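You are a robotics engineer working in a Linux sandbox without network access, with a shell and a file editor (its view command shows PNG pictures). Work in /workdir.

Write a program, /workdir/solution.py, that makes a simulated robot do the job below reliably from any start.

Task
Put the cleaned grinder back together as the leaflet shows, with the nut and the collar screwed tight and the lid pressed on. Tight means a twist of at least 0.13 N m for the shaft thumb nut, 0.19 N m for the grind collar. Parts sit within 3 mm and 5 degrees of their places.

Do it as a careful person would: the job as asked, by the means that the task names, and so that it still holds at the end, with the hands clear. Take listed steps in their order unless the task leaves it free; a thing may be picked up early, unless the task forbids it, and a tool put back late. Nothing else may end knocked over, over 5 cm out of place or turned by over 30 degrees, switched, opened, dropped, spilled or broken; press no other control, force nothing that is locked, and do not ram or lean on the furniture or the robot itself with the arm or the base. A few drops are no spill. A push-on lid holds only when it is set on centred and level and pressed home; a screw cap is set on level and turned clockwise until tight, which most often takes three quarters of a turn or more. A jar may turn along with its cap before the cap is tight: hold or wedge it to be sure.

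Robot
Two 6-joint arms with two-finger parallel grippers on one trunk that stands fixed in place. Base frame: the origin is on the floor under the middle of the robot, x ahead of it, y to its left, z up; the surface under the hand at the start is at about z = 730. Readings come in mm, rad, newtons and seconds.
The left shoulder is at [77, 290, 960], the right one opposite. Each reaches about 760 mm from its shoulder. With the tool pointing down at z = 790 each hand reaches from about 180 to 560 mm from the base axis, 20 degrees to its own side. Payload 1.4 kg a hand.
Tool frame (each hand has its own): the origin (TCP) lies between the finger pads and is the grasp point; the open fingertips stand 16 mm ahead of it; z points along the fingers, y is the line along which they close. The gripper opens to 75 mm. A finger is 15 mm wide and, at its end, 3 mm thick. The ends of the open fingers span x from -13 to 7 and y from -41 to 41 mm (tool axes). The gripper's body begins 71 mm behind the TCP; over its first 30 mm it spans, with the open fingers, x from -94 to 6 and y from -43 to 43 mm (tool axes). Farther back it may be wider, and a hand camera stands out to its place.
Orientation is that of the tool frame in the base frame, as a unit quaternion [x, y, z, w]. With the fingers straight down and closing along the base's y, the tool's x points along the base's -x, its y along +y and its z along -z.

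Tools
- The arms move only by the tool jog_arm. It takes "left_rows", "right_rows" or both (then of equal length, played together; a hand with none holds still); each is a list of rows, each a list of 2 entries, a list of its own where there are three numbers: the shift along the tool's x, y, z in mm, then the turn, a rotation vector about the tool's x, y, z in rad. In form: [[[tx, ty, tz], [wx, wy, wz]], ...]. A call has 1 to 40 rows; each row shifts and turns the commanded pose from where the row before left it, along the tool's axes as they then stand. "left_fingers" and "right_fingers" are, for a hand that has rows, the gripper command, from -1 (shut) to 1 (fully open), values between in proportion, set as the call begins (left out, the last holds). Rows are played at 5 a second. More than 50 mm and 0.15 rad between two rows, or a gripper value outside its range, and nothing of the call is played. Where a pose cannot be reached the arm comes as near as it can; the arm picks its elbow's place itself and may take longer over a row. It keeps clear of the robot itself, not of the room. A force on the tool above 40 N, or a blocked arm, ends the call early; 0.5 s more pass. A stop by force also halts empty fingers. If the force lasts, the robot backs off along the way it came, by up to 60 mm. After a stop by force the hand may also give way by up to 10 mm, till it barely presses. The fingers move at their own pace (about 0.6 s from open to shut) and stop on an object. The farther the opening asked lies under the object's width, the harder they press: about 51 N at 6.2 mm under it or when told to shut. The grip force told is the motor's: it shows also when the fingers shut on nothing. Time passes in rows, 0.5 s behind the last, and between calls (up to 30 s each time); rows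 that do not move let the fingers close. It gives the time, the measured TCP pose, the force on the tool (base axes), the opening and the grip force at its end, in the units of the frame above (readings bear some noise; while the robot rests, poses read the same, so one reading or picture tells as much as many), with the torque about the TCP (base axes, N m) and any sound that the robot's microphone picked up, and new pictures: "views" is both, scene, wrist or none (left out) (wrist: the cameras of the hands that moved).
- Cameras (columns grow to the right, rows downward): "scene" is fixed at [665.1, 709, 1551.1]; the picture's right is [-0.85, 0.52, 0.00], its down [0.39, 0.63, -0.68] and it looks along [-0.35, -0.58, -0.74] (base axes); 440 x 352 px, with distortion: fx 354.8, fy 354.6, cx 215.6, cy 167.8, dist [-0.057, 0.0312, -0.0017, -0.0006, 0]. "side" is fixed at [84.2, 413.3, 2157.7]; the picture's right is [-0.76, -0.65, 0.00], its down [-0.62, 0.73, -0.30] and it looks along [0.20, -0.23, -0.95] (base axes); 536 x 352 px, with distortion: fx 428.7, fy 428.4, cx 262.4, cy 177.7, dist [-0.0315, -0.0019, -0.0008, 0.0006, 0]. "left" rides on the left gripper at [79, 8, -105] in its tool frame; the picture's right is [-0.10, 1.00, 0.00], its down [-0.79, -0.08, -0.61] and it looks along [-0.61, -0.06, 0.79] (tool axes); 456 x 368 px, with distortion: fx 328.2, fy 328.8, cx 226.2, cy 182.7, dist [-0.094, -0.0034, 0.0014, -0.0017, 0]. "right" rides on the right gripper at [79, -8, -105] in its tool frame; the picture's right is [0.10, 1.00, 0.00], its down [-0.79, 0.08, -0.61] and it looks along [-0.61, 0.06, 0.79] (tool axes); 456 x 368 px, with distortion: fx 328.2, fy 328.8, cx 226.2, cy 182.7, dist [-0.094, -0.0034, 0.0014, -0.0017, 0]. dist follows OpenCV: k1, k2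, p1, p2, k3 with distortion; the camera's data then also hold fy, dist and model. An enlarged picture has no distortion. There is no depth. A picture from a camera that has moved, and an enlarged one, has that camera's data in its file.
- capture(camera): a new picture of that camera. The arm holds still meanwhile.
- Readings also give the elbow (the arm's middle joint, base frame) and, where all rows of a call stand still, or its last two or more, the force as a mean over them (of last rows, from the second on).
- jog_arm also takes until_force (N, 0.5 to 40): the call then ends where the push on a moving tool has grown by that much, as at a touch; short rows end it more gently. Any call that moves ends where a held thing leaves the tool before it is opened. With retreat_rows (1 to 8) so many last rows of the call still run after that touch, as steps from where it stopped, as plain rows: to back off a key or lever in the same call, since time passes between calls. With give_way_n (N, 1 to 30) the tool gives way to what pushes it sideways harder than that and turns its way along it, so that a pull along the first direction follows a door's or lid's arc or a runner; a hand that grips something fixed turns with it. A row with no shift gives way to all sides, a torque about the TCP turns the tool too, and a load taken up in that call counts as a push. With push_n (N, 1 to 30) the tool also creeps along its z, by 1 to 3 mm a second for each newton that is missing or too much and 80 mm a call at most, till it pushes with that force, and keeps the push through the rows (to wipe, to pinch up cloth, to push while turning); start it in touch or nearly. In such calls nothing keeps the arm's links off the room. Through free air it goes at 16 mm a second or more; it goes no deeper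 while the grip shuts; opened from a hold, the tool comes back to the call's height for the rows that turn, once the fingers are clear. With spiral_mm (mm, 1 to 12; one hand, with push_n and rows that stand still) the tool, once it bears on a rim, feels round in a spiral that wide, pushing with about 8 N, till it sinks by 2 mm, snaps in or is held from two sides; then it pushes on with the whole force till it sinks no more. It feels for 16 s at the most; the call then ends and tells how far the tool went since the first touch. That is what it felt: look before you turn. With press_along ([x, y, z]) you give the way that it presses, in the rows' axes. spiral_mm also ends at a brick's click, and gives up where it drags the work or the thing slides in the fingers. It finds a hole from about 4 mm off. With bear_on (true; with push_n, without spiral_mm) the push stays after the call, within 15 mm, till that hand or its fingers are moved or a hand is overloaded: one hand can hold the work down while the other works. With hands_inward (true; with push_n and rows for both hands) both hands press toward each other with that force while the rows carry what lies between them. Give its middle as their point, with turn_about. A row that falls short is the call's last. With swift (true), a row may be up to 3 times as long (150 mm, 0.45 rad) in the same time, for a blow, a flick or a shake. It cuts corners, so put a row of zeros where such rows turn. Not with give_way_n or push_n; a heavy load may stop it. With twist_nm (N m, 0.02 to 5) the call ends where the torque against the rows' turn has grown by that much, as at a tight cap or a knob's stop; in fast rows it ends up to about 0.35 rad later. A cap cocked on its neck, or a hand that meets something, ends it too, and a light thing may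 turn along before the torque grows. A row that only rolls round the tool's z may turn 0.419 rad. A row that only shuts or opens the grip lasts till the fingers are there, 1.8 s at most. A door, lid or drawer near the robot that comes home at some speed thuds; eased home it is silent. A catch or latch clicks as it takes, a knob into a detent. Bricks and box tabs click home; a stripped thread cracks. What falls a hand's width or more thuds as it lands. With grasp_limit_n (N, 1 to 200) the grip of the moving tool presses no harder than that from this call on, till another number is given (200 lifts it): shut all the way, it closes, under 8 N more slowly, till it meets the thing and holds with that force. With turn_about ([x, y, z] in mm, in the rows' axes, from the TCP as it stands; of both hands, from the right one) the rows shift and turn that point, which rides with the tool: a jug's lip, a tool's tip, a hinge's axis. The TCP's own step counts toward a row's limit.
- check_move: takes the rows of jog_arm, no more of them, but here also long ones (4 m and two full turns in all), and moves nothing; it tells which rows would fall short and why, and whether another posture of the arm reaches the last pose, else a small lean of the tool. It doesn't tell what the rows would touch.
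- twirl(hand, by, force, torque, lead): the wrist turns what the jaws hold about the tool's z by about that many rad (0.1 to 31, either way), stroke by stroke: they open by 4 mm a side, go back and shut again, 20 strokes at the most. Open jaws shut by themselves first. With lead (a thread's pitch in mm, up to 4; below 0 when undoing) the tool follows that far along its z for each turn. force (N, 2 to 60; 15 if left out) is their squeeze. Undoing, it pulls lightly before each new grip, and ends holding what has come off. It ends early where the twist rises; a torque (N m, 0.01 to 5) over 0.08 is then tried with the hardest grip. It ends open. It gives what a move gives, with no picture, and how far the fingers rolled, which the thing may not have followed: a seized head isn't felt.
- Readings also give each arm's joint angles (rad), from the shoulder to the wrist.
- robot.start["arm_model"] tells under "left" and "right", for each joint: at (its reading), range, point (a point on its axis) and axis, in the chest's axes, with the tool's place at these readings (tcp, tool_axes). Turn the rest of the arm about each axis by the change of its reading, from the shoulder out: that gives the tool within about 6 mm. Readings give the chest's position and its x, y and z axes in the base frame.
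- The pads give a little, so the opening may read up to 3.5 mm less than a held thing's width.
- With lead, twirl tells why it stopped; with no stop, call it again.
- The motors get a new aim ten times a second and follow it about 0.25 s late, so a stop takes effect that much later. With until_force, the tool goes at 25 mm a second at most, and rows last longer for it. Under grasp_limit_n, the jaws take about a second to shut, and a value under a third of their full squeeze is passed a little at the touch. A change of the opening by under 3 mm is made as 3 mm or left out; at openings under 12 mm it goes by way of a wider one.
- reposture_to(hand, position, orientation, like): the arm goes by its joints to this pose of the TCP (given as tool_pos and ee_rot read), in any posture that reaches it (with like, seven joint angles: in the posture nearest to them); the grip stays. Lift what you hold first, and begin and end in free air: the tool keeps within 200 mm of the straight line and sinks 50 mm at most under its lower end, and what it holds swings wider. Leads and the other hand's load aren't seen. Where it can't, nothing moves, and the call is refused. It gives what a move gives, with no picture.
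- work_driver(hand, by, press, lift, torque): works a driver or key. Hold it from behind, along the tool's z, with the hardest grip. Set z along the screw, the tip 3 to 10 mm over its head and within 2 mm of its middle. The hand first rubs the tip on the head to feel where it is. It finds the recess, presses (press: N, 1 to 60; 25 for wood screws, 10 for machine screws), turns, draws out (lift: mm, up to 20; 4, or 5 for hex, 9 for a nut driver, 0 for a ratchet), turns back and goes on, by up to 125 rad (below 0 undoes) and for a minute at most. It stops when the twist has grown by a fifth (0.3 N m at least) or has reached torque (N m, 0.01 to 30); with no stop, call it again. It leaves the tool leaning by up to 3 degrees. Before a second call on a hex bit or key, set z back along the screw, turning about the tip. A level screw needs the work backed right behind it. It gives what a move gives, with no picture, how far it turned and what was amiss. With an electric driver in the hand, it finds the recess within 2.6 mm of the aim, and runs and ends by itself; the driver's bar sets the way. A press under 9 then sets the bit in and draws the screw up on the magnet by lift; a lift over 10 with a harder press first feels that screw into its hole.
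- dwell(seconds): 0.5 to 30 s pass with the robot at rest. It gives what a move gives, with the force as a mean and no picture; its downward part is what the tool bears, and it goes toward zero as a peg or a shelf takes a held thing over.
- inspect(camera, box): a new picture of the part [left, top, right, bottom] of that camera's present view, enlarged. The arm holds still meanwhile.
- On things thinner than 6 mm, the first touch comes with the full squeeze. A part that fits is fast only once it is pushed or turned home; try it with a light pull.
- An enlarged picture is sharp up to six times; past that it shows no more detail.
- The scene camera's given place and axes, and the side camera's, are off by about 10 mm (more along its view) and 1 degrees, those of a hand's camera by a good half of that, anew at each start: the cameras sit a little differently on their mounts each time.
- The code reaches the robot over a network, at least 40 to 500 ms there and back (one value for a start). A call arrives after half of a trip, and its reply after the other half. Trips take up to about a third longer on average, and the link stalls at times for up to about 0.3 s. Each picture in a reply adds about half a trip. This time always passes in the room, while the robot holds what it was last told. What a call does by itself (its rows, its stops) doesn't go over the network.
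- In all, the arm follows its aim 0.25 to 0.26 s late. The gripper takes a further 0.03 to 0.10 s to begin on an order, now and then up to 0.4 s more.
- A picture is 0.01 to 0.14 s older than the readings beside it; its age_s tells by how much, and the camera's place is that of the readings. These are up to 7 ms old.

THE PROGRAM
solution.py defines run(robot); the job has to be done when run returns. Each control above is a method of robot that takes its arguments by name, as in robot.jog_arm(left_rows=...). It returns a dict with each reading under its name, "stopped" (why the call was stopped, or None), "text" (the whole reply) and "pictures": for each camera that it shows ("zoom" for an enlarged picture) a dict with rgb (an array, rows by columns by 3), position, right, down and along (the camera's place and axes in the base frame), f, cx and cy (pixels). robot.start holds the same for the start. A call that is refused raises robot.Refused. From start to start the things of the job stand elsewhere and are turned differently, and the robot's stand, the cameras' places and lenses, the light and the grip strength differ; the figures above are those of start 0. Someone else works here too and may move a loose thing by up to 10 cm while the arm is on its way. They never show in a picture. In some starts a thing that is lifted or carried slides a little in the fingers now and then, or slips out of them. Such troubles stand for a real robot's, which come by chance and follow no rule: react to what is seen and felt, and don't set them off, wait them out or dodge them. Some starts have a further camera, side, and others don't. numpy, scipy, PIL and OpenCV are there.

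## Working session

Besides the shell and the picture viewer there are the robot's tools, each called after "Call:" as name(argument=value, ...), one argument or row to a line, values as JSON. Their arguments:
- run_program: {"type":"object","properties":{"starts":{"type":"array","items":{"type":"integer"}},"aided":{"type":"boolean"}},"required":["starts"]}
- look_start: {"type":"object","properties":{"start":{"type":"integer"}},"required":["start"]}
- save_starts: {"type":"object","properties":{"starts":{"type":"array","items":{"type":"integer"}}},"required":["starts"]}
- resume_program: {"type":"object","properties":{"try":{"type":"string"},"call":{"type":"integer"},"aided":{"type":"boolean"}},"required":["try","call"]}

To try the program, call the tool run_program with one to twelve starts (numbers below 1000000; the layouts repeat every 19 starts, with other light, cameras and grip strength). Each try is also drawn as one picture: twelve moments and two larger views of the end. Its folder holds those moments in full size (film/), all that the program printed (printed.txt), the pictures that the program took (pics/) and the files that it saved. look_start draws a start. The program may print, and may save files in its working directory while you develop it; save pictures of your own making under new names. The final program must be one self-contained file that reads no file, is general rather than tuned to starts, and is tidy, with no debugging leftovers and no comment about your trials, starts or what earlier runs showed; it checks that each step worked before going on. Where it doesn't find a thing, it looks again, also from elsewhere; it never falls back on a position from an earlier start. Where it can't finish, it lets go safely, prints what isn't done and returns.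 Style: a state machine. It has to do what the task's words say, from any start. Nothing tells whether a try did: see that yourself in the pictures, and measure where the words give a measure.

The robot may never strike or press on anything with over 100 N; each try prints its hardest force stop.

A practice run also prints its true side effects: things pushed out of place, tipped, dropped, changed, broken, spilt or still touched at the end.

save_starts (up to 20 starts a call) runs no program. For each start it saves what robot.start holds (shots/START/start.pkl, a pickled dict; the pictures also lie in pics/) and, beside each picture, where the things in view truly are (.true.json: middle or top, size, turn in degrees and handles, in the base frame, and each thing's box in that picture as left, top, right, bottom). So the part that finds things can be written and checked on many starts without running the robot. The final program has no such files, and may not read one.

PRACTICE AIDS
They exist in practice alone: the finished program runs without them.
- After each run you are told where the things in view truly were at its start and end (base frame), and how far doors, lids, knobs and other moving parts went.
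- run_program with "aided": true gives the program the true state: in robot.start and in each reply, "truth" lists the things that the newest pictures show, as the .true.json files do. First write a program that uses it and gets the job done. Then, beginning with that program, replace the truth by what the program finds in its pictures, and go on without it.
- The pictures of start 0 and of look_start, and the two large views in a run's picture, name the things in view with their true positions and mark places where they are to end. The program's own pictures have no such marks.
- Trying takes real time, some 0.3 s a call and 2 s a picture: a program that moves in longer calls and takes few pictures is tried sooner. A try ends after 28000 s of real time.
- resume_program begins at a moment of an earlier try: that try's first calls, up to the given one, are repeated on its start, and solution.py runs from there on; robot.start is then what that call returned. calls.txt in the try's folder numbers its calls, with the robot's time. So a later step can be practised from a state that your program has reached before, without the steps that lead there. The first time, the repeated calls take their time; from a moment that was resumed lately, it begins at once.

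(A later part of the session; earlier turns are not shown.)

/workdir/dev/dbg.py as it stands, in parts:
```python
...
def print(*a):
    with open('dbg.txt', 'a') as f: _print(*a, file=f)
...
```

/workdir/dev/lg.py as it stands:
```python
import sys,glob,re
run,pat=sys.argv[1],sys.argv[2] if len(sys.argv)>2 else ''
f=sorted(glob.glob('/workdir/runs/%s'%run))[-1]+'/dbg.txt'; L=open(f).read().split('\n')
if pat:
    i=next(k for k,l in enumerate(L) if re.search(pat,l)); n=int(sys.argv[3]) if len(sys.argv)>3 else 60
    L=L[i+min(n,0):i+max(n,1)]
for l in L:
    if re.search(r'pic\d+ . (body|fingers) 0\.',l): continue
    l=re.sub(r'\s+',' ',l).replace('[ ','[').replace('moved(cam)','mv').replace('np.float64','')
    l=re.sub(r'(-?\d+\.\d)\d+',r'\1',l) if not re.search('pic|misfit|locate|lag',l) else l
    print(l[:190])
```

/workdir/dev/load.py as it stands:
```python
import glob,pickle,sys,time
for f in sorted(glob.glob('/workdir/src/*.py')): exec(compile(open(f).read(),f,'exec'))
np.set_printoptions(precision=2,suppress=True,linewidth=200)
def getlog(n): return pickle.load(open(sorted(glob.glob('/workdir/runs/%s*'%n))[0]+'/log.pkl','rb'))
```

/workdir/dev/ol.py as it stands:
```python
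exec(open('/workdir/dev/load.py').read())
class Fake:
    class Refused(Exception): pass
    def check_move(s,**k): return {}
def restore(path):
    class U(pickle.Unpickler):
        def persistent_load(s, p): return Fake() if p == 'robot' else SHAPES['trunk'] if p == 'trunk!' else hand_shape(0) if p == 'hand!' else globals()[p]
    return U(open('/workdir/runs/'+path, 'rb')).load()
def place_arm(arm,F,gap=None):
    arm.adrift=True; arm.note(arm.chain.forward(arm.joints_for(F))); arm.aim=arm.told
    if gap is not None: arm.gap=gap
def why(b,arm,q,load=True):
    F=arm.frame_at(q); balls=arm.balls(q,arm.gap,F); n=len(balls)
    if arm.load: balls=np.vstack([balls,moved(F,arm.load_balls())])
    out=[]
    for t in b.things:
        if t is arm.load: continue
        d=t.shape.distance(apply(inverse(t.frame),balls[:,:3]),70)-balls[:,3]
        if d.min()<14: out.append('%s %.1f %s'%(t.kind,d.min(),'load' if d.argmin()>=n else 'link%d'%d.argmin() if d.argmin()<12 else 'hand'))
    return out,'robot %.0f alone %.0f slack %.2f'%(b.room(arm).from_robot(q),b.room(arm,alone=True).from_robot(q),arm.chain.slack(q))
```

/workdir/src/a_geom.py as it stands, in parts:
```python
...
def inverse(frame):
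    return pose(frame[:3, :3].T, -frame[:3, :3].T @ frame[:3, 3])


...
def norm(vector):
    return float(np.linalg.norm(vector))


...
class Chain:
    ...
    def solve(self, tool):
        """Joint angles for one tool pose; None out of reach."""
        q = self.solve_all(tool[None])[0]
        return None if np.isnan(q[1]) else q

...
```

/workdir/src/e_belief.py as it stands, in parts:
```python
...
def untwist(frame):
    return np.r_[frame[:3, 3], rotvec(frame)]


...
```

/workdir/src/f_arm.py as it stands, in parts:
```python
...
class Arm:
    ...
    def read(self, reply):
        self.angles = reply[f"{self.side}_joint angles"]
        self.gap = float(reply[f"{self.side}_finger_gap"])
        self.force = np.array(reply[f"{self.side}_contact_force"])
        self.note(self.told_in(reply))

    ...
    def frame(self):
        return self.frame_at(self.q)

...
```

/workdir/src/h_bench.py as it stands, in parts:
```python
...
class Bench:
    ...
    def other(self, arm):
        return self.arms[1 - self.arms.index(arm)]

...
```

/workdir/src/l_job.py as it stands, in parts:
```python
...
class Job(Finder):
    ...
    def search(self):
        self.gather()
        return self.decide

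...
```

```bash
cd /workdir && sleep 45; tail -n 4 tmp/ups_a.txt; tail -n 4 tmp/ups_b.txt; cat > tmp/ups2.py <<'E'
import pickle,numpy as np
res=sum((pickle.load(open('/workdir/tmp/ups_%s.pkl'%k,'rb')) for k in 'ab'),[])
import collections
for kind in dict.fromkeys(r[1] for r in res):
    R=[r for r in res if r[1]==kind]
    def evid(e,base=0.3): return np.mean([c*(s-base) for s,c in e]) if e and e[0] else -1
    print(kind,len(R),'joint wrong',sum(r[5]<0.7 for r in R),'strat wrong',sum(np.argmax([m for m,_ in r[3]])>0 for r in R),
      'evid wrong',[int(sum(np.argmax([evid(e,b) for _,e in r[3]])>0 for r in R)) for b in (0.2,0.3,0.4)],
      'merits',np.round(np.mean([[m for m,_ in r[3]] for r in R],0),2),'counts',np.round(np.mean([[np.mean([c for s,c in e]) if e[0] else 0 for _,e in r[3]] for r in R],0)),
      'scores',np.round(np.mean([[np.mean([s for s,c in e]) if e[0] else 0 for _,e in r[3]] for r in R],0),2))
E
python tmp/ups2.py
```

```text
[1, 10, 11, 13, 14, 15, 18, 2, 3, 4, 5, 7, 0, 17, 20, 24, 26, 32, 6, 8]
0
1
2
            ~~~~~~~^^^
  File "<string>", line 14, in offline
  File "<string>", line 4, in getsurvey
IndexError: list index out of range
carrier 12 joint wrong 0 strat wrong 0 evid wrong [0, 0, 0] merits [0.59 0.21 0.35] counts [1007.  778.  754.] scores [0.7  0.33 0.48]
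hopper 12 joint wrong 0 strat wrong 0 evid wrong [0, 0, 0] merits [0.53 0.23 0.29] counts [604. 519. 647.] scores [0.69 0.37 0.41]
guard 12 joint wrong 0 strat wrong 0 evid wrong [0, 0, 0] merits [0.63 0.39 0.31] counts [529. 460. 397.] scores [0.72 0.53 0.48]
collar 12 joint wrong 0 strat wrong 0 evid wrong [0, 0, 0] merits [0.61 0.17 0.24] counts [755. 507. 509.] scores [0.67 0.29 0.38]
bellows 12 joint wrong 0 strat wrong 0 evid wrong [0, 0, 0] merits [0.49 0.24 0.33] counts [469. 435. 539.] scores [0.63 0.41 0.46]
cup 12 joint wrong 0 strat wrong 0 evid wrong [0, 0, 0] merits [0.44 0.17 0.34] counts [548. 355. 356.] scores [0.6  0.37 0.57]
lid 12 joint wrong 0 strat wrong 0 evid wrong [0, 0, 0] merits [0.6  0.26 0.4 ] counts [419. 429. 422.] scores [0.67 0.41 0.53]
ring 12 joint wrong 0 strat wrong 0 evid wrong [0, 0, 0] merits [0.62 0.28 0.48] counts [350. 264. 269.] scores [0.79 0.47 0.69]
sweeper 12 joint wrong 4 strat wrong 2 evid wrong [0, 0, 0] merits [0.59 0.47] counts [383. 212.] scores [0.74 0.67]
cone 12 joint wrong 0 strat wrong 0 evid wrong [0, 0, 0] merits [0.62 0.28 0.29] counts [164. 137. 153.] scores [0.8  0.46 0.48]
nut 10 joint wrong 0 strat wrong 0 evid wrong [0, 0, 0] merits [0.73 0.38] counts [144. 133.] scores [0.84 0.53]
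spacer 12 joint wrong 0 strat wrong 0 evid wrong [0, 0, 0] merits [0.73 0.73] counts [132. 132.] scores [0.82 0.82]
```

```bash
cd /workdir && cat >> tmp/ups2.py <<'E'
for r in res:
    if r[1] in('sweeper',): print(r[0],r[2],[(round(float(m),2),[(round(s,2),c) for s,c in e]) for m,e in r[3]],round(r[4],2),round(r[5],1))
E
python tmp/ups2.py | tail -12
```

```text
1 1 [(0.77, [(0.82, 476)]), (0.57, [(0.7, 252)])] 0.77 1.0
1 2 [(0.76, [(0.82, 476), (0.81, 468)]), (0.56, [(0.7, 252), (0.67, 252)])] 0.76 1.0
2 1 [(0.69, [(0.74, 423)]), (0.55, [(0.69, 222)])] 0.69 1.0
2 2 [(0.7, [(0.74, 423), (0.76, 366)]), (0.58, [(0.67, 220), (0.74, 186)])] 0.7 1.0
3 1 [(0.81, [(0.86, 468)]), (0.64, [(0.76, 250)])] 0.81 1.0
3 2 [(0.79, [(0.86, 468), (0.82, 438)]), (0.62, [(0.76, 250), (0.71, 271)])] 0.79 1.0
6 1 [(0.52, [(0.84, 450)]), (0.28, [(0.66, 234)])] 0.28 -1.0
6 2 [(0.63, [(0.84, 450), (0.8, 478)]), (0.4, [(0.66, 235), (0.67, 252)])] 0.4 -1.0
7 1 [(0.53, [(0.65, 274)]), (0.41, [(0.55, 165)])] 0.53 1.0
7 1 [(0.53, [(0.65, 274)]), (0.41, [(0.55, 165)])] 0.53 1.0
8 1 [(0.32, [(0.64, 205)]), (0.48, [(0.73, 146)])] 0.48 -0.9
8 1 [(0.32, [(0.64, 205)]), (0.48, [(0.73, 146)])] 0.48 -0.9
```

```bash
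cd /workdir && python dev/lg.py 051_start28 '== fetch cup' 110 | grep -v "^ grip\|File\|~~\|\^^" | cut -c1-170; echo; python dev/lg.py 051_start36 'hardest at 41' -12 | cut -c1-170;  python dev/lg.py 051_start36 'hardest at 41' 8 | cut -c1-170
```

```text
== fetch cup [c74 t95 r283]
 plan_grasp 0.0s ('left', 0.4, 53.0, 67.0, 'pitch 15/15', 'pad [0. 0. 48.]')
 pic3 l cup 0.63/557 mv [-1.5 0.9 -0.3] err [-5.6 -2.7 0.5] tilt 0.3/0
 plan_grasp 0.0s ('left', 0.4, 53.0, 67.0, 'pitch 15/15', 'pad [0. 0. 48.]')
 settle miss [0.9 -0.2 -0.9] bias [-0.0 -0.2 -1.0]
 settle miss [0.4 1.0 -1.7] bias [-0.0 -0.2 -1.0]
== seat cup [c84 t112 r293]
 pic4 l cup 0.69/476 mv [0. 0.4 -0.1] err [-5.4 -2.6 0.5] tilt 0.5/1
 glide miss [1.4 -1.6 1.5] bias [1.1 -1.3 1.2]
 pic5 r cup 0.62/330 mv [-1.7 0.2 1.2] err [-4.4 -3.4 0.8] tilt 0.4/1
 pic6 l cup 0.67/476 mv [0. 0. -0.] err [-4.7 -2.4 0.4] tilt 0.4/1
 glide miss [0.6 -1.3 0.2] bias [1.5 -1.9 1.3]
 glide miss [1.7 1.0 -0.0] bias [2.2 -1.5 1.2]
 pic7 r cup 0.59/348 mv [-0.2 0.4 0.4] err [-4. -3.1 0.4] tilt 0.3/1
 pic8 l cup 0.69/476 mv [0. -0. -0.1] err [-4. -2.4 0.3] tilt 0.4/1
 glide miss [0.9 -0.6 0.4] bias [2.5 -1.8 1.4]
 offset [-0.3 1.5 5.5] tilt 0.4
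 advance miss [1.2 -0.6 -4.4]
 offset [-0.5 1.8 3.9] tilt 0.5
 wiggle miss [1.6 -0.9 0.5]
 offset [-0.4 1.9 2.3] tilt 0.1
 wiggle miss [2.7 -1.7 -0.7]
 offset [-0.7 3.7 2.1] tilt 0.5
 advance miss [2.9 -1.4 -2.8]
 offset [-1.0 4.1 1.7] tilt 0.9
 wiggle miss [1.8 -1.7 -2.1]
 offset [-0.0 3.5 2.8] tilt 0.9
 wiggle miss [1.5 -1.6 -0.9]
 offset [0.4 3.7 2.7] tilt 1.3
 pic9 r cup 0.47/367 mv [-1.2 -0.6 0.3] err [-5.2 -2. -0.9] tilt 2.0/5
 pic10 l cup 0.58/482 mv [-0.5 0.1 -0.4] err [-5.1 -2. -0.5] tilt 1.8/5
 offset [1.8 2.2 2.6] tilt 1.7
 pic11 r cup FAIL mv [0. 0. 0.] err [-5.2 -3. 1.1] tilt 2.0/4
 pic12 r cup 0.59/369 mv [0.1 -1.9 -1.3] err [-5.7 -4.2 -0.7] tilt 3.0/4
 pic13 l cup 0.57/496 mv [1.2 0.3 0.2] err [-4.8 -2.9 -1.2] tilt 2.6/4
 reconcile err [-4.8 -2.9 -1.2] tilt 2.6/4
 glide miss [-1.1 -2.1 -5.1] bias [1.6 -3.5 -1.7]
 pic14 r cup 0.65/339 mv [-0.1 1.8 0.1] err [-5.4 -4. -0.2] tilt 1.2/2
 pic15 l cup 0.63/499 mv [0.1 0.2 -0.3] err [-5. -2.1 -0.9] tilt 1.4/2
 glide miss [-0.4 -3.1 -6.1] bias [1.4 -5.0 -3.7]
 glide miss [-0.3 -2.4 -6.3] bias [1.3 -6. -5.3]
 glide miss [-0.6 -2.0 -5.8] bias [1.0 -6. -6. ]
 offset [3.4 1.9 11.8] tilt 1.6
 advance miss [-1.0 -1.5 -10.8]
 offset [3.7 0.9 10.4] tilt 1.8
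 wiggle miss [1.1 -1.9 -2.7]
 offset [1.7 3.9 12.1] tilt 1.9
 wiggle miss [1.0 -2.2 -1.5]
 offset [1.2 4.1 12.6] tilt 1.7
 pic16 r cup 0.58/337 mv [0.6 1.2 0.5] err [-4.4 -2.7 0.7] tilt 1.6/2
 pic17 l cup 0.65/506 mv [-0.4 -0.4 0.1] err [-4.6 -2.7 0.7] tilt 1.5/2
 offset [1.7 4.6 13.8] tilt 1.4
 pic18 r cup 0.61/344 mv [0.6 -1. -0.1] err [-4.1 -2.4 0.9] tilt 1.9/2
 pic19 l cup 0.67/505 mv [-0. -0. -0.] err [-4.8 -2.3 0.6] tilt 1.9/2
! cup: the left arm cannot reach there [c148 t231 r502]
 t = time.process_time(); r = f(self, *a, **k)
 path = self.line(shift(*self.bias) @ goal, way, self.RUN_UP * np.array([0.7, 1, 1, 0.8, 0.7, 0.5, 0.3, 0.1, 0]))
 raise Setback(f"the {self.side} arm cannot reach there")

SETBACK 1 call 148
Setback: the left arm cannot reach there.
== recover cup [c148 t231 r502]
== lay_aside cup [c150 t234 r504]
 stages {(0.0, 0.0, 1.0): 0.0, (1.0, 0.0, 0.0): 0.0, (0.0, 0.0, -1.0): 15.0, (-1.0, 0.0, 0.0): 0.0} 0.3s
 pic20 l cup 0.66/504 mv [0.2 -0. 0.1] err [-4.1 -1.6 0.1] tilt 0.8/1
 glide miss [0.9 -1.9 1.7] bias [0. 0. 0.]
 advance miss [-0.0 0.8 -0.7 ]
 set_down at [537.0 266.8 769.2] up [0. 0. 1.] 1.1s
== fetch cup [c158 t246 r519]
 plan_grasp 0.1s ('left', 1.0, 53.0, 67.0, 'pitch 30/30', 'pad [-0. 0. 48.]')
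 pic21 l cup 0.65/448 mv [0.2 -0.5 -1.4] err [-5.1 -1.9 0.2] tilt 0.1/0
 plan_grasp 0.0s ('left', 1.0, 53.0, 67.0, 'pitch 30/30', 'pad [0. -0. 48.]')
 pic22 l cup 0.63/447 mv [0.2 -0.3 -0.3] err [-5.2 -1.7 0.2] tilt 0.1/0
 plan_grasp 0.0s ('left', 1.0, 53.0, 67.0, 'pitch 30/30', 'pad [0. -0. 48.]')
 settle miss [-0.5 -0.2 -1.0] bias [-0.4 -0.1 -0.8]
 settle miss [0.8 0.1 1.2] bias [-0.9 -0. -2.1]
== seat cup [c172 t262 r530]
 pic23 l cup 0.70/492 mv [-0.4 -0.3 0.7] err [-4.3 -3.4 -0.4] tilt 0.7/1
 glide miss [-0.1 -3.2 1.5] bias [-0.0 -2.5 1.2]
 pic24 r cup 0.70/327 mv [-0.5 -0. -0. ] err [-5. -4.3 0.3] tilt 0.6/1

 misfit 0.16 true []
== press_lid lid [c962 t1374 r2817]
 glide miss [0.1 -0.4 1.8] bias [0.1 -0.3 1.4]
 pic202 r body FAIL mv [0. 0. 0.] err [-1. -1. -0.1] tilt 8.3/8
 pic202 r hopper 0.78/63 mv [-0. -0.2 -0.5] err [-1.4 -1.9 0.5] tilt 8.3/8
 pic202 r bellows 0.67/183 mv [0.1 -0.2 0.1] err [-2.2 -1.3 0.3] tilt 8.1/8
 pic202 r lid 0.72/307 mv [0.3 -0.3 0.1] no truth
 advance miss [-1.9 -1.5 -5.1]
 lean ask [-1.0 -0.6 -13.9] F [1.8 0.8 1.1] z 1014.8
 lean ask [-2.7 -1.8 -27.7] F [1.9 0.7 14.3] z 1009.0
 [968 jog_arm] stops so far: 1 | stopped in row 7 (right hand): the arm was blocked (hand on something outside); the commanded pose is now the measured one STOP:stopped i
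 lean ask [-4.3 -2.4 -35. ] F [-0.2 0.1 1.8] z 1015.8
 [969 jog_arm] stops so far: 2, the hardest at 41 N | stopped in row 11 (right hand): the force on the tool passed its limit at 41 N (the readings are from after the stop
 [969 jog_arm] stops so far: 2, the hardest at 41 N | stopped in row 11 (right hand): the force on the tool passed its limit at 41 N (the readings are from after the stop
 press done
== verify lid [c970 t1389 r2859]
 pic203 l body FAIL mv [0. 0. 0.] err [-1.1 -1. -0.1] tilt 8.3/8
 pic203 l hopper FAIL mv [0. 0. 0.] err [-1.4 -1.9 0.5] tilt 8.3/8
 pic203 l bellows 0.66/160 mv [0.1 -0. -0. ] err [-2.1 -1.3 0.2] tilt 8.2/8
 pic203 l lid 0.69/296 mv [0.5 0.1 -0.1] no truth
 pic204 r body FAIL mv [0. 0. 0.] err [-1.1 -1. -0.1] tilt 8.3/8
```

```bash
cd /workdir && python dev/lg.py 051_start45 '== fetch guard' 150 | grep -v "^ grip\|File\|~~\|\^^\|collar 0\|body" | cut -c1-150 | head -120
```

```text
== fetch guard [c861 t1402 r2704]
 plan_grasp 0.9s ('right', 2.6, 12.4, 26.4, 'pitch 25/25', 'pad [0. 0. 22.]')
 pic150 r guard 0.73/342 mv [0. -0.2 -1. ] err [-0.8 1.5 1.8] tilt 0.3/0
 plan_grasp 0.3s ('right', 2.2, 12.4, 26.4, 'pitch 20/20', 'pad [0. 0. 22.]')
 plan_grasp 0.3s ('right', 2.2, 12.4, 26.4, 'pitch 20/20', 'pad [0. 0. 22.]')
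 settle miss [0.2 0.0 -0.0] bias [0. 0. 0.]
 settle miss [0.5 -0.8 0.7] bias [0. 0. 0.]
== seat guard [c891 t1423 r2718]
 pic151 r guard 0.78/402 mv [0.1 -0.9 -1. ] err [-0.8 3.4 3.5] tilt 1.3/1
 pic152 r guard 0.78/403 mv [-0. 0. -0.3] err [-0.9 2.5 3.4] tilt 1.5/1
 pic153 r guard 0.78/402 mv [0. 0. -0.2] err [-0.7 2.2 2.7] tilt 1.4/1
 pic154 l guard 0.68/503 mv [-0.1 -2.3 1.1] err [-0.2 1.8 0.7] tilt 1.4/1
 glide miss [13.3 -8.4 2.3] bias [3.2 -3.2 1.8]
 pic155 l guard 0.61/490 mv [-0. 0.9 0.3] err [-0.6 3.4 1.3] tilt 1.0/1
 pic156 r guard 0.77/406 mv [0. 0. -0.1] err [0.2 2.7 0.7] tilt 1.1/1
 glide miss [9.5 -4.4 0.9] bias [5.2 -5.2 2.3]
 pic157 l guard 0.62/505 mv [0.6 -0. -0.1] err [0.2 3.3 0.9] tilt 1.1/1
 pic158 r guard 0.78/402 mv [-0. 0. -0.] err [0.4 2.8 0.7] tilt 1.0/1
 glide miss [7.9 -4.0 -0.0] bias [6. -6. 2.3]
 glide miss [7.9 -3.5 0.2] bias [6. -6. 2.4]
 offset [-8.4 -3.9 21.6] tilt 0.9
 advance miss [4.7 -1.7 -2.6]
 offset [-5.2 -3.0 18.0] tilt 1.5
 pic159 l guard 0.64/523 mv [-0.3 -0.6 -0.2] err [1.1 1.4 -0.5] tilt 1.4/1
 pic160 r guard 0.75/403 mv [-0.3 -0. -0.1] err [0.6 2.3 0.2] tilt 1.4/1
 offset [-6.8 -2.9 18.2] tilt 1.4
 pic161 l guard 0.62/490 mv [1.4 0.7 0.1] err [-1.2 3.9 2.4] tilt 2.1/2
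 pic162 r guard 0.80/404 mv [-0.1 0. -0.1] err [-0.6 2.7 2. ] tilt 2.2/2
 glide miss [8.2 -3.5 -0.0] bias [6. -6. 2.3]
 pic163 l guard 0.64/497 mv [-0.1 0.3 0.1] err [-1. 2.9 1.2] tilt 0.9/1
 pic164 r guard 0.76/402 mv [-0. 0. -0.1] err [-0.4 2.3 1.1] tilt 0.9/1
 glide miss [7.7 -2.7 0.5] bias [6. -6. 2.6]
 glide miss [7.8 -1.8 0.3] bias [6. -6. 2.8]
 glide miss [8.1 -1.9 0.3] bias [6. -6. 2.9]
 offset [-7.5 -5.3 21.5 ] tilt 1.2
 advance miss [4.7 -2.2 -3.3]
 offset [-5.5 -2.8 18.7] tilt 1.5
 pic165 l guard 0.65/520 mv [-0.3 -1. -0.1] err [0.9 1.9 -0.1] tilt 1.3/1
 pic166 r guard 0.75/404 mv [-0.2 0. -0.1] err [0.5 2.5 0.6] tilt 1.4/1
 offset [-6.8 -2.9 18.5] tilt 1.4
 pic167 l guard 0.61/482 mv [1.3 1. 0.3] err [-1.4 4.1 2.2] tilt 2.3/2
 pic168 r guard 0.79/403 mv [-0.1 0. -0. ] err [-0.2 2.8 2. ] tilt 2.2/2
 glide miss [7.9 -2.9 -0.5] bias [6. -6. 2.5]
 pic169 l guard 0.65/502 mv [-0.3 -0.2 0.3] err [-0.7 3.1 1.2] tilt 0.8/1
 pic170 r guard 0.76/402 mv [-0.1 0.2 0.1] err [-0.4 2.6 0.7] tilt 0.8/1
 glide miss [7.6 -2.2 -0.0] bias [6. -6. 2.5]
 glide miss [6.9 -2.0 -0.2] bias [6. -6. 2.4]
 glide miss [7.6 -1.8 -0.0] bias [6. -6. 2.3]
 offset [-7.0 -4.9 21.9] tilt 1.1
 advance miss [4.6 -1.3 -2.6 ]
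 offset [-4.8 -3.2 18. ] tilt 1.5
 pic171 l guard 0.65/519 mv [-0.5 -0.5 -0.1] err [0.9 1.9 -0.4] tilt 1.3/1
 pic172 r guard 0.77/401 mv [0. -0.1 -0.1] err [0.3 2.8 0.7] tilt 1.3/1
 offset [-6.4 -3.5 18.6] tilt 1.4
 pic173 l guard 0.61/491 mv [1.1 0.5 0.2] err [-0.9 3.8 1.8] tilt 2.3/2
 pic174 r guard 0.79/402 mv [-0. 0. -0.1] err [0.2 2.6 1. ] tilt 2.2/2
 glide miss [8.0 -1.8 -0.2] bias [6. -6. 2.1]
 pic175 l guard 0.65/500 mv [-0.1 0.1 0.3] err [-0.7 3. 1.2] tilt 0.9/1
 pic176 r guard 0.77/402 mv [-0.2 0.1 -0.1] err [-0.5 2.9 1.4] tilt 0.9/1
 glide miss [7.2 -1.7 -0.2] bias [6. -6. 2.0]
 glide miss [6.8 -1.6 0.6] bias [6. -6. 2.3]
 glide miss [7.2 -1.5 0.0] bias [6. -6. 2.3]
 offset [-6.4 -4.8 21.8] tilt 0.9
 advance miss [4.2 -1.2 -3.2]
 offset [-4.4 -2.7 18.6 ] tilt 1.1
 pic177 l guard 0.61/518 mv [0.1 -0.7 -0.1] err [0. 2.3 0. ] tilt 1.1/1
 pic178 r guard 0.77/402 mv [-0.3 0. -0.1] err [-0.3 2.8 0.5] tilt 1.0/1
 offset [-5.3 -2.4 18.4] tilt 1.1
 pic179 l guard 0.63/488 mv [0.6 0.6 0.2] err [-1.1 4.4 2.3] tilt 1.8/2
 pic180 r guard 0.79/401 mv [-0.1 0. -0.1] err [-0.1 3.2 1.6] tilt 1.8/2
 glide miss [7.6 -1.7 0.6] bias [6. -6. 2.7]
```

```bash
cd /workdir && grep -n -A42 "== fetch guard" runs/051_start45/dbg.txt | head -48 | cut -c1-250; cat dev/e_creep.py; export OMP_NUM_THREADS=1 OPENBLAS_NUM_THREADS=1; cat > tmp/q5.py <<'E'
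exec(open('/workdir/dev/ol.py').read())
for p,k in (('051_start45/sb_02.pkl',1),('051_start28/sb_01.pkl',0)):
    b=restore(p); arm=b.arms[k]
    print(p,'told',arm.told[:3,3],'aim',arm.aim[:3,3],untwist(inverse(arm.aim)@arm.told),'q',arm.q,'aimq',arm.chain.solve(arm.aim),'F',arm.force,arm.played,arm.adrift,why(b,arm,arm.q), 'other',b.other(arm).frame[:3,3])
    print(arm.angles)
E
python tmp/q5.py
```

```text
1073:== fetch guard [c861 t1402 r2704]
1074-   objection right row 1, 2, 3 (row 1: the arm would meet the robot's body; short by 44.0 mm and 0.244 rad; another posture of the arm reac
1075-   objection right row 1, 2, 3 (row 1: the arm would meet the robot's body; short by 42.0 mm and 0.209 rad; another posture of the arm reac
1076-   objection right row 2 (row 2: the arm would meet the robot's body; short by 24.0 mm and 0.017 rad; another posture of the arm reaches th
1077-   objection right row 1, 2 (row 1: the arm would meet the robot's body; short by 12.0 mm and 0.07 rad; another posture of the arm reaches 
1078-   objection right row 1 (row 1: the arm would meet the robot's body; short by 11.0 mm and 0.052 rad; another posture of the arm reaches th
1079-   objection right row 1, 2 (row 1: the arm would meet the robot's body; short by 4.0 mm and 0.017 rad; another posture of the arm reaches 
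1080-   objection right row 1, 2, 3 (row 1: the arm would meet the robot's body; short by 5.0 mm and 0.035 rad; another posture of the arm reach
1081-   objection right row 1, 2, 3 (row 1: the arm would meet the robot's body; short by 44.0 mm and 0.244 rad; another posture of the arm reac
1082-   objection right row 1, 2, 3 (row 1: the arm would meet the robot's body; short by 42.0 mm and 0.209 rad; another posture of the arm reac
1083-   objection right row 2, 3 (row 2: the arm would meet the robot's body; short by 25.0 mm and 0.017 rad; another posture of the arm reaches
1084-   plan_grasp 0.9s ('right', 2.62, 12.4, 26.4, 'pitch 25/25', 'pad [ 0.  0. 22.]')
1085-   pic150 r guard 0.73/342 moved(cam) [ 0.  -0.2 -1. ] err [-0.8  1.5  1.8] tilt 0.3/0
1086-   objection right row 1, 2, 3 (row 1: the arm would meet the robot's body; short by 2.0 mm and 0.192 rad; another posture of the arm reach
1087-   objection right row 1, 2, 3 (row 1: the arm would meet the robot's body; short by 1.0 mm and 0.105 rad; another posture of the arm reach
1088-   objection right row 1 (row 1: the arm would meet the robot's body; short by 1.0 mm and 0.07 rad; another posture of the arm reaches the 
1089-   plan_grasp 0.3s ('right', 2.26, 12.4, 26.4, 'pitch 20/20', 'pad [ 0.  0. 22.]')
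1090-   objection right row 1 (row 1: the arm would meet the robot's body; short by 1.0 mm and 0.087 rad; another posture of the arm reaches the
1091-   objection right row 1, 2, 3 (row 1: the arm would meet the robot's body; short by 2.0 mm and 0.279 rad; another posture of the arm reach
1092-   objection right row 1, 2, 3 (row 1: the arm would meet the robot's body; short by 4.0 mm and 0.541 rad; another posture of the arm reach
1093-   plan_grasp 0.3s ('right', 2.26, 12.4, 26.4, 'pitch 20/20', 'pad [ 0.  0. 22.]')
1094-   grip (np.float64(26.4),) -> 26.0 read-aim [-0.46  0.17  0.1 ]
1095-   settle miss [ 0.28  0.03 -0.02] bias [0. 0. 0.]
1096-   grip (np.float64(17.4),) -> 17.0 read-aim [-0.74  1.04 -0.64]
1097-   settle miss [ 0.54 -0.82  0.74] bias [0. 0. 0.]
1098-   grip (0, 200) -> 11.5 read-aim [-0.74  1.04 -0.64]
1099-== seat guard [c891 t1423 r2718]
1100-   pic151 r body 0.75/19 moved(cam) [-0.2 -0.2  0.8] err [-0.9  2.2  0.3] tilt 0.2/0
1101-   pic151 r collar 0.79/342 moved(cam) [ 1.2 -2.   1. ] err [-0.3  2.4 -0.9] tilt 0.1/0
1102-   pic151 r guard 0.78/402 moved(cam) [ 0.1 -0.9 -1. ] err [-0.8  3.4  3.5] tilt 1.3/1
1103-   pic152 r body 0.93/23 moved(cam) [ 0.6 -0.2 -0.2] err [-0.9  2.5  0.3] tilt 0.1/0
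1104-   pic152 r collar 0.79/360 moved(cam) [-0.5  1.  -0.8] err [-0.2  2.1 -0.2] tilt 0.1/0
1105-   pic152 r guard 0.78/403 moved(cam) [-0.   0.  -0.3] err [-0.9  2.5  3.4] tilt 1.5/1
1106-   pic153 r body 0.86/28 moved(cam) [0.  0.  0.2] err [-0.8  2.5  0.3] tilt 0.1/0
1107-   pic153 r collar 0.79/365 moved(cam) [-0.2  0.3 -0.3] err [-0.2  1.9  0. ] tilt 0.1/0
1108-   pic153 r guard 0.78/402 moved(cam) [ 0.   0.  -0.2] err [-0.7  2.2  2.7] tilt 1.4/1
1109-   pic154 l body 0.89/22 moved(cam) [ 0.4 -0.4  0.1] err [-0.8  2.5  0.3] tilt 0.1/0
1110-   pic154 l collar 0.71/572 moved(cam) [-0.3  0.6  0.4] err [-0.2  1.7  0.6] tilt 0.2/0
1111-   pic154 l guard 0.68/503 moved(cam) [-0.1 -2.3  1.1] err [-0.2  1.8  0.7] tilt 1.4/1
1112-   glide miss [13.36 -8.43  2.35] bias [ 3.2  -3.2   1.88]
1113-   pic155 l body FAIL moved(cam) [0. 0. 0.] err [-0.7  2.5  0.4] tilt 0.0/0
1114-   pic155 l collar 0.70/461 moved(cam) [-0.  0.  0.] err [-0.1  1.8  0.8] tilt 0.2/0
1115-   pic155 l guard 0.61/490 moved(cam) [-0.   0.9  0.3] err [-0.6  3.4  1.3] tilt 1.0/1
--
1264:== fetch guard [c974 t1547 r2883]
1265-   plan_grasp 0.0s ('right', 0.04, 12.4, 26.4, 'pitch 15/15', 'pad [ 0.  0. 22.]')
1266-   pic188 r guard 0.71/575 moved(cam) [-0.7  1.3  0.8] err [ 0.6  2.2 -0.2] tilt 0.1/0
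1267-   plan_grasp 0.0s ('right', 0.04, 12.4, 26.4, 'pitch 15/15', 'pad [ 0.  0. 22.]')

def work(robot):
    b = Bench(robot); L, R = b.arms; b.park(R)
    for place, yaw, pitch in (((400, 0, 960), -0.7, 15), ((330, 330, 800), 0.3, 15), ((500, 20, 950), -0.5, 35)):
        G = hand_down(place, yaw, pitch * DEG)
        b.travel(L, shift(z=30) @ G)
        for rep in range(3):
            G = shift(*RANDOM.normal(0, 1, 3)) @ G
            L.glide(G, UP); qg = L.joints_for(G)
            print(' err', (qg - L.q) * 1e3, 'lag', (L.chain.solve(L.aim) - L.q) * 1e3)
            for it in range(4):
                qg = L.joints_for(G); e = qg - L.q; cmd = L.chain.solve(L.aim); lag = cmd - L.q
                new = np.where(np.abs(e) < 3e-4, cmd, np.where(e * lag > 0, cmd + e, qg + np.sign(e) * L.LAG * 0.8))
                q0 = L.q.copy(); L.follow([new])
                print('   creep dcmd', (new - cmd) * 1e3, 'dq', (L.q - q0) * 1e3, 'lag', (new - L.q) * 1e3, 'miss', G[:3, 3] - L.frame[:3, 3])
051_start45/sb_02.pkl told [334.92 -13.88 960.75] aim [347.94 -19.05 967.53] [ 8.57 -8.02 10.23  0.03  0.01 -0.04] q [0.55 0.48 1.4  1.28 1.21 1.47] aimq [0.52 0.48 1.37 1.29 1.21 1.49] F [-1.5 -1.3 -1. ] 322 False (['nut 13.7 load', 'collar 2.0 load'], 'robot 52 alone 71 slack 0.25') other [ 250.39   95.56 1063.06]
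[0.552, 0.485, 0.0, 1.403, 1.285, 1.208, 1.475]
051_start28/sb_01.pkl told [ 364.67 -118.92  850.23] aim [ 366.52 -121.04  854.45] [ 3.32  1.56  3.51 -0.01  0.01  0.  ] q [0.95 1.11 0.64 1.21 1.75 0.69] aimq [0.95 1.11 0.62 1.22 1.75 0.69] F [ 2.2 -4.1 -0.9] 522 False (['body -0.4 hand'], 'robot 47 alone 71 slack 0.08') other [ 298.14 -249.81  889.34]
[0.946, 1.103, 0.0, 0.644, 1.211, 1.747, 0.686]
```

```bash
cd /workdir && python - <<'E'
import re,glob,numpy as np
A=[];G=[]
for f in glob.glob('runs/0[45][0189]_*/dbg.txt'):
    prev=np.zeros(3)
    for l in open(f):
        m=re.search(r'read-aim \[(.*)\]',l)
        if m: A.append(np.linalg.norm(np.array(m[1].split(),float)))
        m=re.search(r'glide miss \[(.*?)\] bias \[(.*?)\]',l)
        if m: G.append((np.linalg.norm(np.array(m[1].split(),float)),f))
print(len(A),np.percentile(A,[50,90,99,99.9]),sorted(A)[-12:])
g=[x for x,_ in G]; print(len(g),np.percentile(g,[50,90,99,99.9]))
import collections; print(collections.Counter(f for x,f in G if x>7))
E
```

```text
7280 [1.76368932 3.50093683 5.69081416 9.51483426] [np.float64(8.454726488775377), np.float64(8.509206778542875), np.float64(8.57597807833019), np.float64(8.907536135205964), np.float64(9.749835896054867), np.float64(10.190063787827826), np.float64(10.982358580924227), np.float64(12.028046391663112), np.float64(12.915084204138973), np.float64(13.078050313406813), np.float64(14.225248679724372), np.float64(15.645337963751375)]
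1842 [ 2.01367768  4.01750199  8.14641347 11.32650586]
Counter({'runs/051_start45/dbg.txt': 20, 'runs/048_start1/dbg.txt': 9, 'runs/048_start18/dbg.txt': 2, 'runs/049_start10/dbg.txt': 2, 'runs/051_start41/dbg.txt': 1, 'runs/049_start23/dbg.txt': 1, 'runs/051_start31/dbg.txt': 1})
```

```bash
cd /workdir && cat src/j_fasten.py
```

```text
# ---------------------------------------------------------------- screwing and pressing

@dataclass
class Thread:
    """A thread's lead and the grip that turns it.

    Near its end it is turned in pieces; it is tight once the wrist has lagged by so much more than usual so often.
    """

    lead: float
    force: float
    piece: float
    lag: float
    times: int


THREADS = {"nut": Thread(1.25, 200, 0.45, 1.15 * DEG, 4), "collar": Thread(1.5, 35, 0.24, 1.8 * DEG, 2)}
TIP = np.array([5.0, 0.0, 16.0])


def longest_run(flags):
    """First and last index of the longest stretch of true flags; None if there is none."""
    runs = [list(group) for flag, group in itertools.groupby(range(len(flags)), flags.__getitem__) if flag]
    return max(((run[0], run[-1]) for run in runs), key=lambda ends: ends[1] - ends[0], default=None)


class Fastener(Fitter):
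    """Turning and pressing along the shaft, with a hand that may have to lean to get there."""

    def on_shaft(self, part, local, angle, height):
        """The pose of a hand that holds a part so, at an angle and a height over its seat."""
        return self.body.frame @ shift(*RECIPES[part.kind].seat) @ shift(z=height) @ spin(z=angle) @ local

    def stroke_ends(self, arm, part, local, heights):
        """The angles from and to which a hand can turn a part clockwise; None if it cannot."""
        room, opening = self.room(arm, [part], alone=True), RECIPES[part.kind].width + 10
        radial = heading(-apply(inverse(self.body.frame), arm.chain.base)) - heading(local[:3, 1]) + TURN / 4
        angles = radial + np.linspace(1.2, -1.2, 21)
        run = longest_run([all(room.at(self.on_shaft(part, local, angle, height), opening, cap=2, slack=0.07) > 1
                               for height in heights) for angle in angles])
        return run and (angles[run[0]], angles[run[1]])

    def turn(self, arm, part, local, angles, heights, **options):
        """Swing the hand about the shaft from one angle and height to another."""
        shares = np.linspace(0, 1, 2 + int(abs(angles[1] - angles[0]) / 0.135))
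        path = [arm.joints_for(shift(*arm.bias) @ self.on_shaft(part, local, np.interp(share, (0, 1), angles),
                                                                np.interp(share, (0, 1), heights)))
                for share in np.r_[shares[1:-1], 1 - 0.3 * shares[1], 1]]
        if min(map(arm.chain.slack, path)) < 0:
            raise Setback(f"the {arm.side} arm cannot turn the {part.kind}")
        if min(map(self.room(arm).from_robot, path)) < 30:
            self.park(self.other(arm))
        arm.jog([arm.chain.forward(q) for q in path], **options)

    def lag(self, arm):
        """How far the hand trails a clockwise turn about the shaft."""
        return float(rotvec(arm.told @ inverse(arm.aim)) @ self.body.frame[:3, 2])

    def plan_strokes(self, part):
        """The arm, its hold and the ends of its strokes for screwing a part on."""
        recipe, choices = RECIPES[part.kind], []
        for arm in self.arms:
            for pitch in range(5, 55, 5):
                local = recipe.grips[0][1] @ spin(y=math.pi - pitch * DEG) @ shift(*-PAD)
                ends = self.stroke_ends(arm, part, local, (0, recipe.rest, recipe.rest + 15 + Arm.RUN_UP))
                if ends and ends[0] - ends[1] > 0.5:
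                    choices.append((ends[0] - ends[1] - pitch / 25, len(choices), arm, local, ends))
                    if ends[0] - ends[1] > 2:
                        break
        if not choices:
            raise Setback(f"no hand can turn the {part.kind}")
        return max(choices)[2:]

    def stroke(self, arm, part, local, ends, height, hard):
        """Grip a part, turn it clockwise and let go.  Returns the angle reached and the wrist's last lag.

        With a lag given as `hard` it goes in pieces, and ends at the first that is as hard.
        """
        recipe, thread = RECIPES[part.kind], THREADS[part.kind]
        sink = 4 if height > recipe.rest - 0.6 else 0
        arm.grip(0, thread.force)
        if abs(arm.gap - recipe.width + 1) > 4:
            raise Setback(f"the fingers missed the {part.kind}")
        marks = np.linspace(*ends, 1 + math.ceil((ends[0] - ends[1]) / thread.piece) if hard else 2)
        heights = np.maximum(height - thread.lead * (ends[0] - marks) / TURN, 0) - sink
        for k in range(1, len(marks)):
            self.turn(arm, part, local, marks[k - 1:k + 1], heights[k - 1:k + 1], **({} if hard else {"twist_nm": 0.4}))
            lag = None if arm.adrift else self.lag(arm)
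            if lag is None or hard and lag > hard:
                break
        arm.follow([arm.q])
        arm.grip(recipe.width + 10)
        return wrap(heading((inverse(self.body.frame) @ arm.frame @ inverse(local))[:3, 0]) - marks[k]) + marks[k], lag

    def screw(self, part):
        """Screw a part on, stroke by stroke, till the wrist is wound up against it time and again."""
        recipe, thread = RECIPES[part.kind], THREADS[part.kind]
        arm, local, ends = self.plan_strokes(part)
        seat, way, gaps = shift(*recipe.seat), self.body.frame[:3, 2], (recipe.width + 14, recipe.width + 5)

        def height():
            return max(self.offset(part, seat)[0][2], 0)

        def start():
            return self.on_shaft(part, local, ends[0], height())

        self.travel(arm, shift(*(30 * way)) @ start(), recipe.width)
        arm.settle(shift(*(15 * way)) @ start(), gaps[::-1], 2.5)
        self.compare(arm, part)
        arm.settle(start(), gaps, 1.5)
        easy, turned, looked, tight, stopped = [0.7 * DEG], 0.0, 0.0, 0, False
        for _ in range(round((recipe.rest / thread.lead + 4) * TURN / (ends[0] - ends[1])) + 2 * thread.times):
            near = stopped or tight or height() < 0.9 + thread.lead * (ends[0] - ends[1]) / TURN
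            hard = min(np.median(easy), 1.2 * DEG) + thread.lag if near else None
            reached, lag = self.stroke(arm, part, local, ends, height(), hard)
            stopped = lag is None
            if not stopped and not near:
                easy.append(lag)
            tight += not stopped and bool(near) and lag > hard
            if tight == thread.times:
                return self.leave(arm, way, 35)
            turned += ends[0] - reached
            lower = max(height() - thread.lead * (ends[0] - reached) / TURN, 0)
            part.put(self.body.frame @ seat @ shift(z=lower), (0.2, 0.2, 0.6, 0.01, 0.01, 1), self.body)
            arm.regain()
            self.turn(arm, part, local, (reached, ends[0]), (lower, lower))
            if near or turned - looked > 0.9 * TURN:
                looked = turned
                self.body.loosen((0.5, 0.5, 0.05, 0.001, 0.001, 0.01))
                if self.compare(arm, part) is False:
                    raise Setback(f"the {part.kind} does not follow its thread")
            if norm(start()[:3, 3] - arm.frame[:3, 3]) > 3:
                arm.settle(start(), gaps, 2.2)
        raise Setback(f"the {part.kind} does not get tight")

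    def press(self, part, force):
        """Press on the middle of a part's top with the shut fingertips, harder and harder till the force is felt.

        A stop takes the force away before it can be read; the arm was then held up against all that was asked of it.
        """
        way, choices = self.body.frame[:3, 2], []
        top = apply(part.local, (0, 0, part.shape.high[2]))
        for arm, pitch in itertools.product(self.arms, np.arange(5, 65, 5) * DEG):
            local = hand_down(top, heading(-apply(inverse(self.body.frame), arm.chain.base)), pitch) @ shift(*-TIP)
            frames = np.array([shift(*(h * way)) @ self.body.frame @ local for h in (-5, 10 + arm.RUN_UP)])
            room = self.room(arm, [part], alone=True)
            if all(room.at(frame, 0, slack=0.1) > 3 for frame in frames):
                choices.append((pitch + min(arm.strain(frames, 0)[1], 9), len(choices), arm, local))
        if not choices:
            raise Setback(f"no hand can press the {part.kind}")
        _, _, arm, local = min(choices)
        self.travel(arm, shift(*((10 + arm.RUN_UP) * way)) @ self.body.frame @ local, 0)
        arm.line_up(lambda: self.body.frame @ local, way, 10, 1.5, lambda: self.compare(arm, part))
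        arm.advance(shift(*(-3 * way)) @ self.body.frame @ local)
        touch, push, felt = arm.chain.solve(arm.aim), np.zeros(3), arm.force
        while felt @ way < force and norm(push) < 1.7 * force:
            missing = (force + 2) * way - felt
            push = push + missing * min(1, 14 / norm(missing))
            path = np.linspace(arm.chain.solve(arm.aim), touch + arm.lean(TIP, -push), 6)[[1, 2, 3, 4, 5, 5, 5]]
            stopped = arm.jog([arm.chain.forward(q) for q in path])["stopped"]
            felt = 0.88 * push if stopped else arm.force
            if arm.adrift and not stopped or arm.frame[:3, 3] @ way < (self.body.frame @ local)[:3, 3] @ way - 30:
                break
        if not arm.adrift:
            arm.follow(np.linspace(arm.chain.solve(arm.aim), touch, 10)[1:])
        self.leave(arm, way, 30)
        if felt @ way < force - 3:
            raise Setback(f"the {part.kind} was not pressed hard enough")
```

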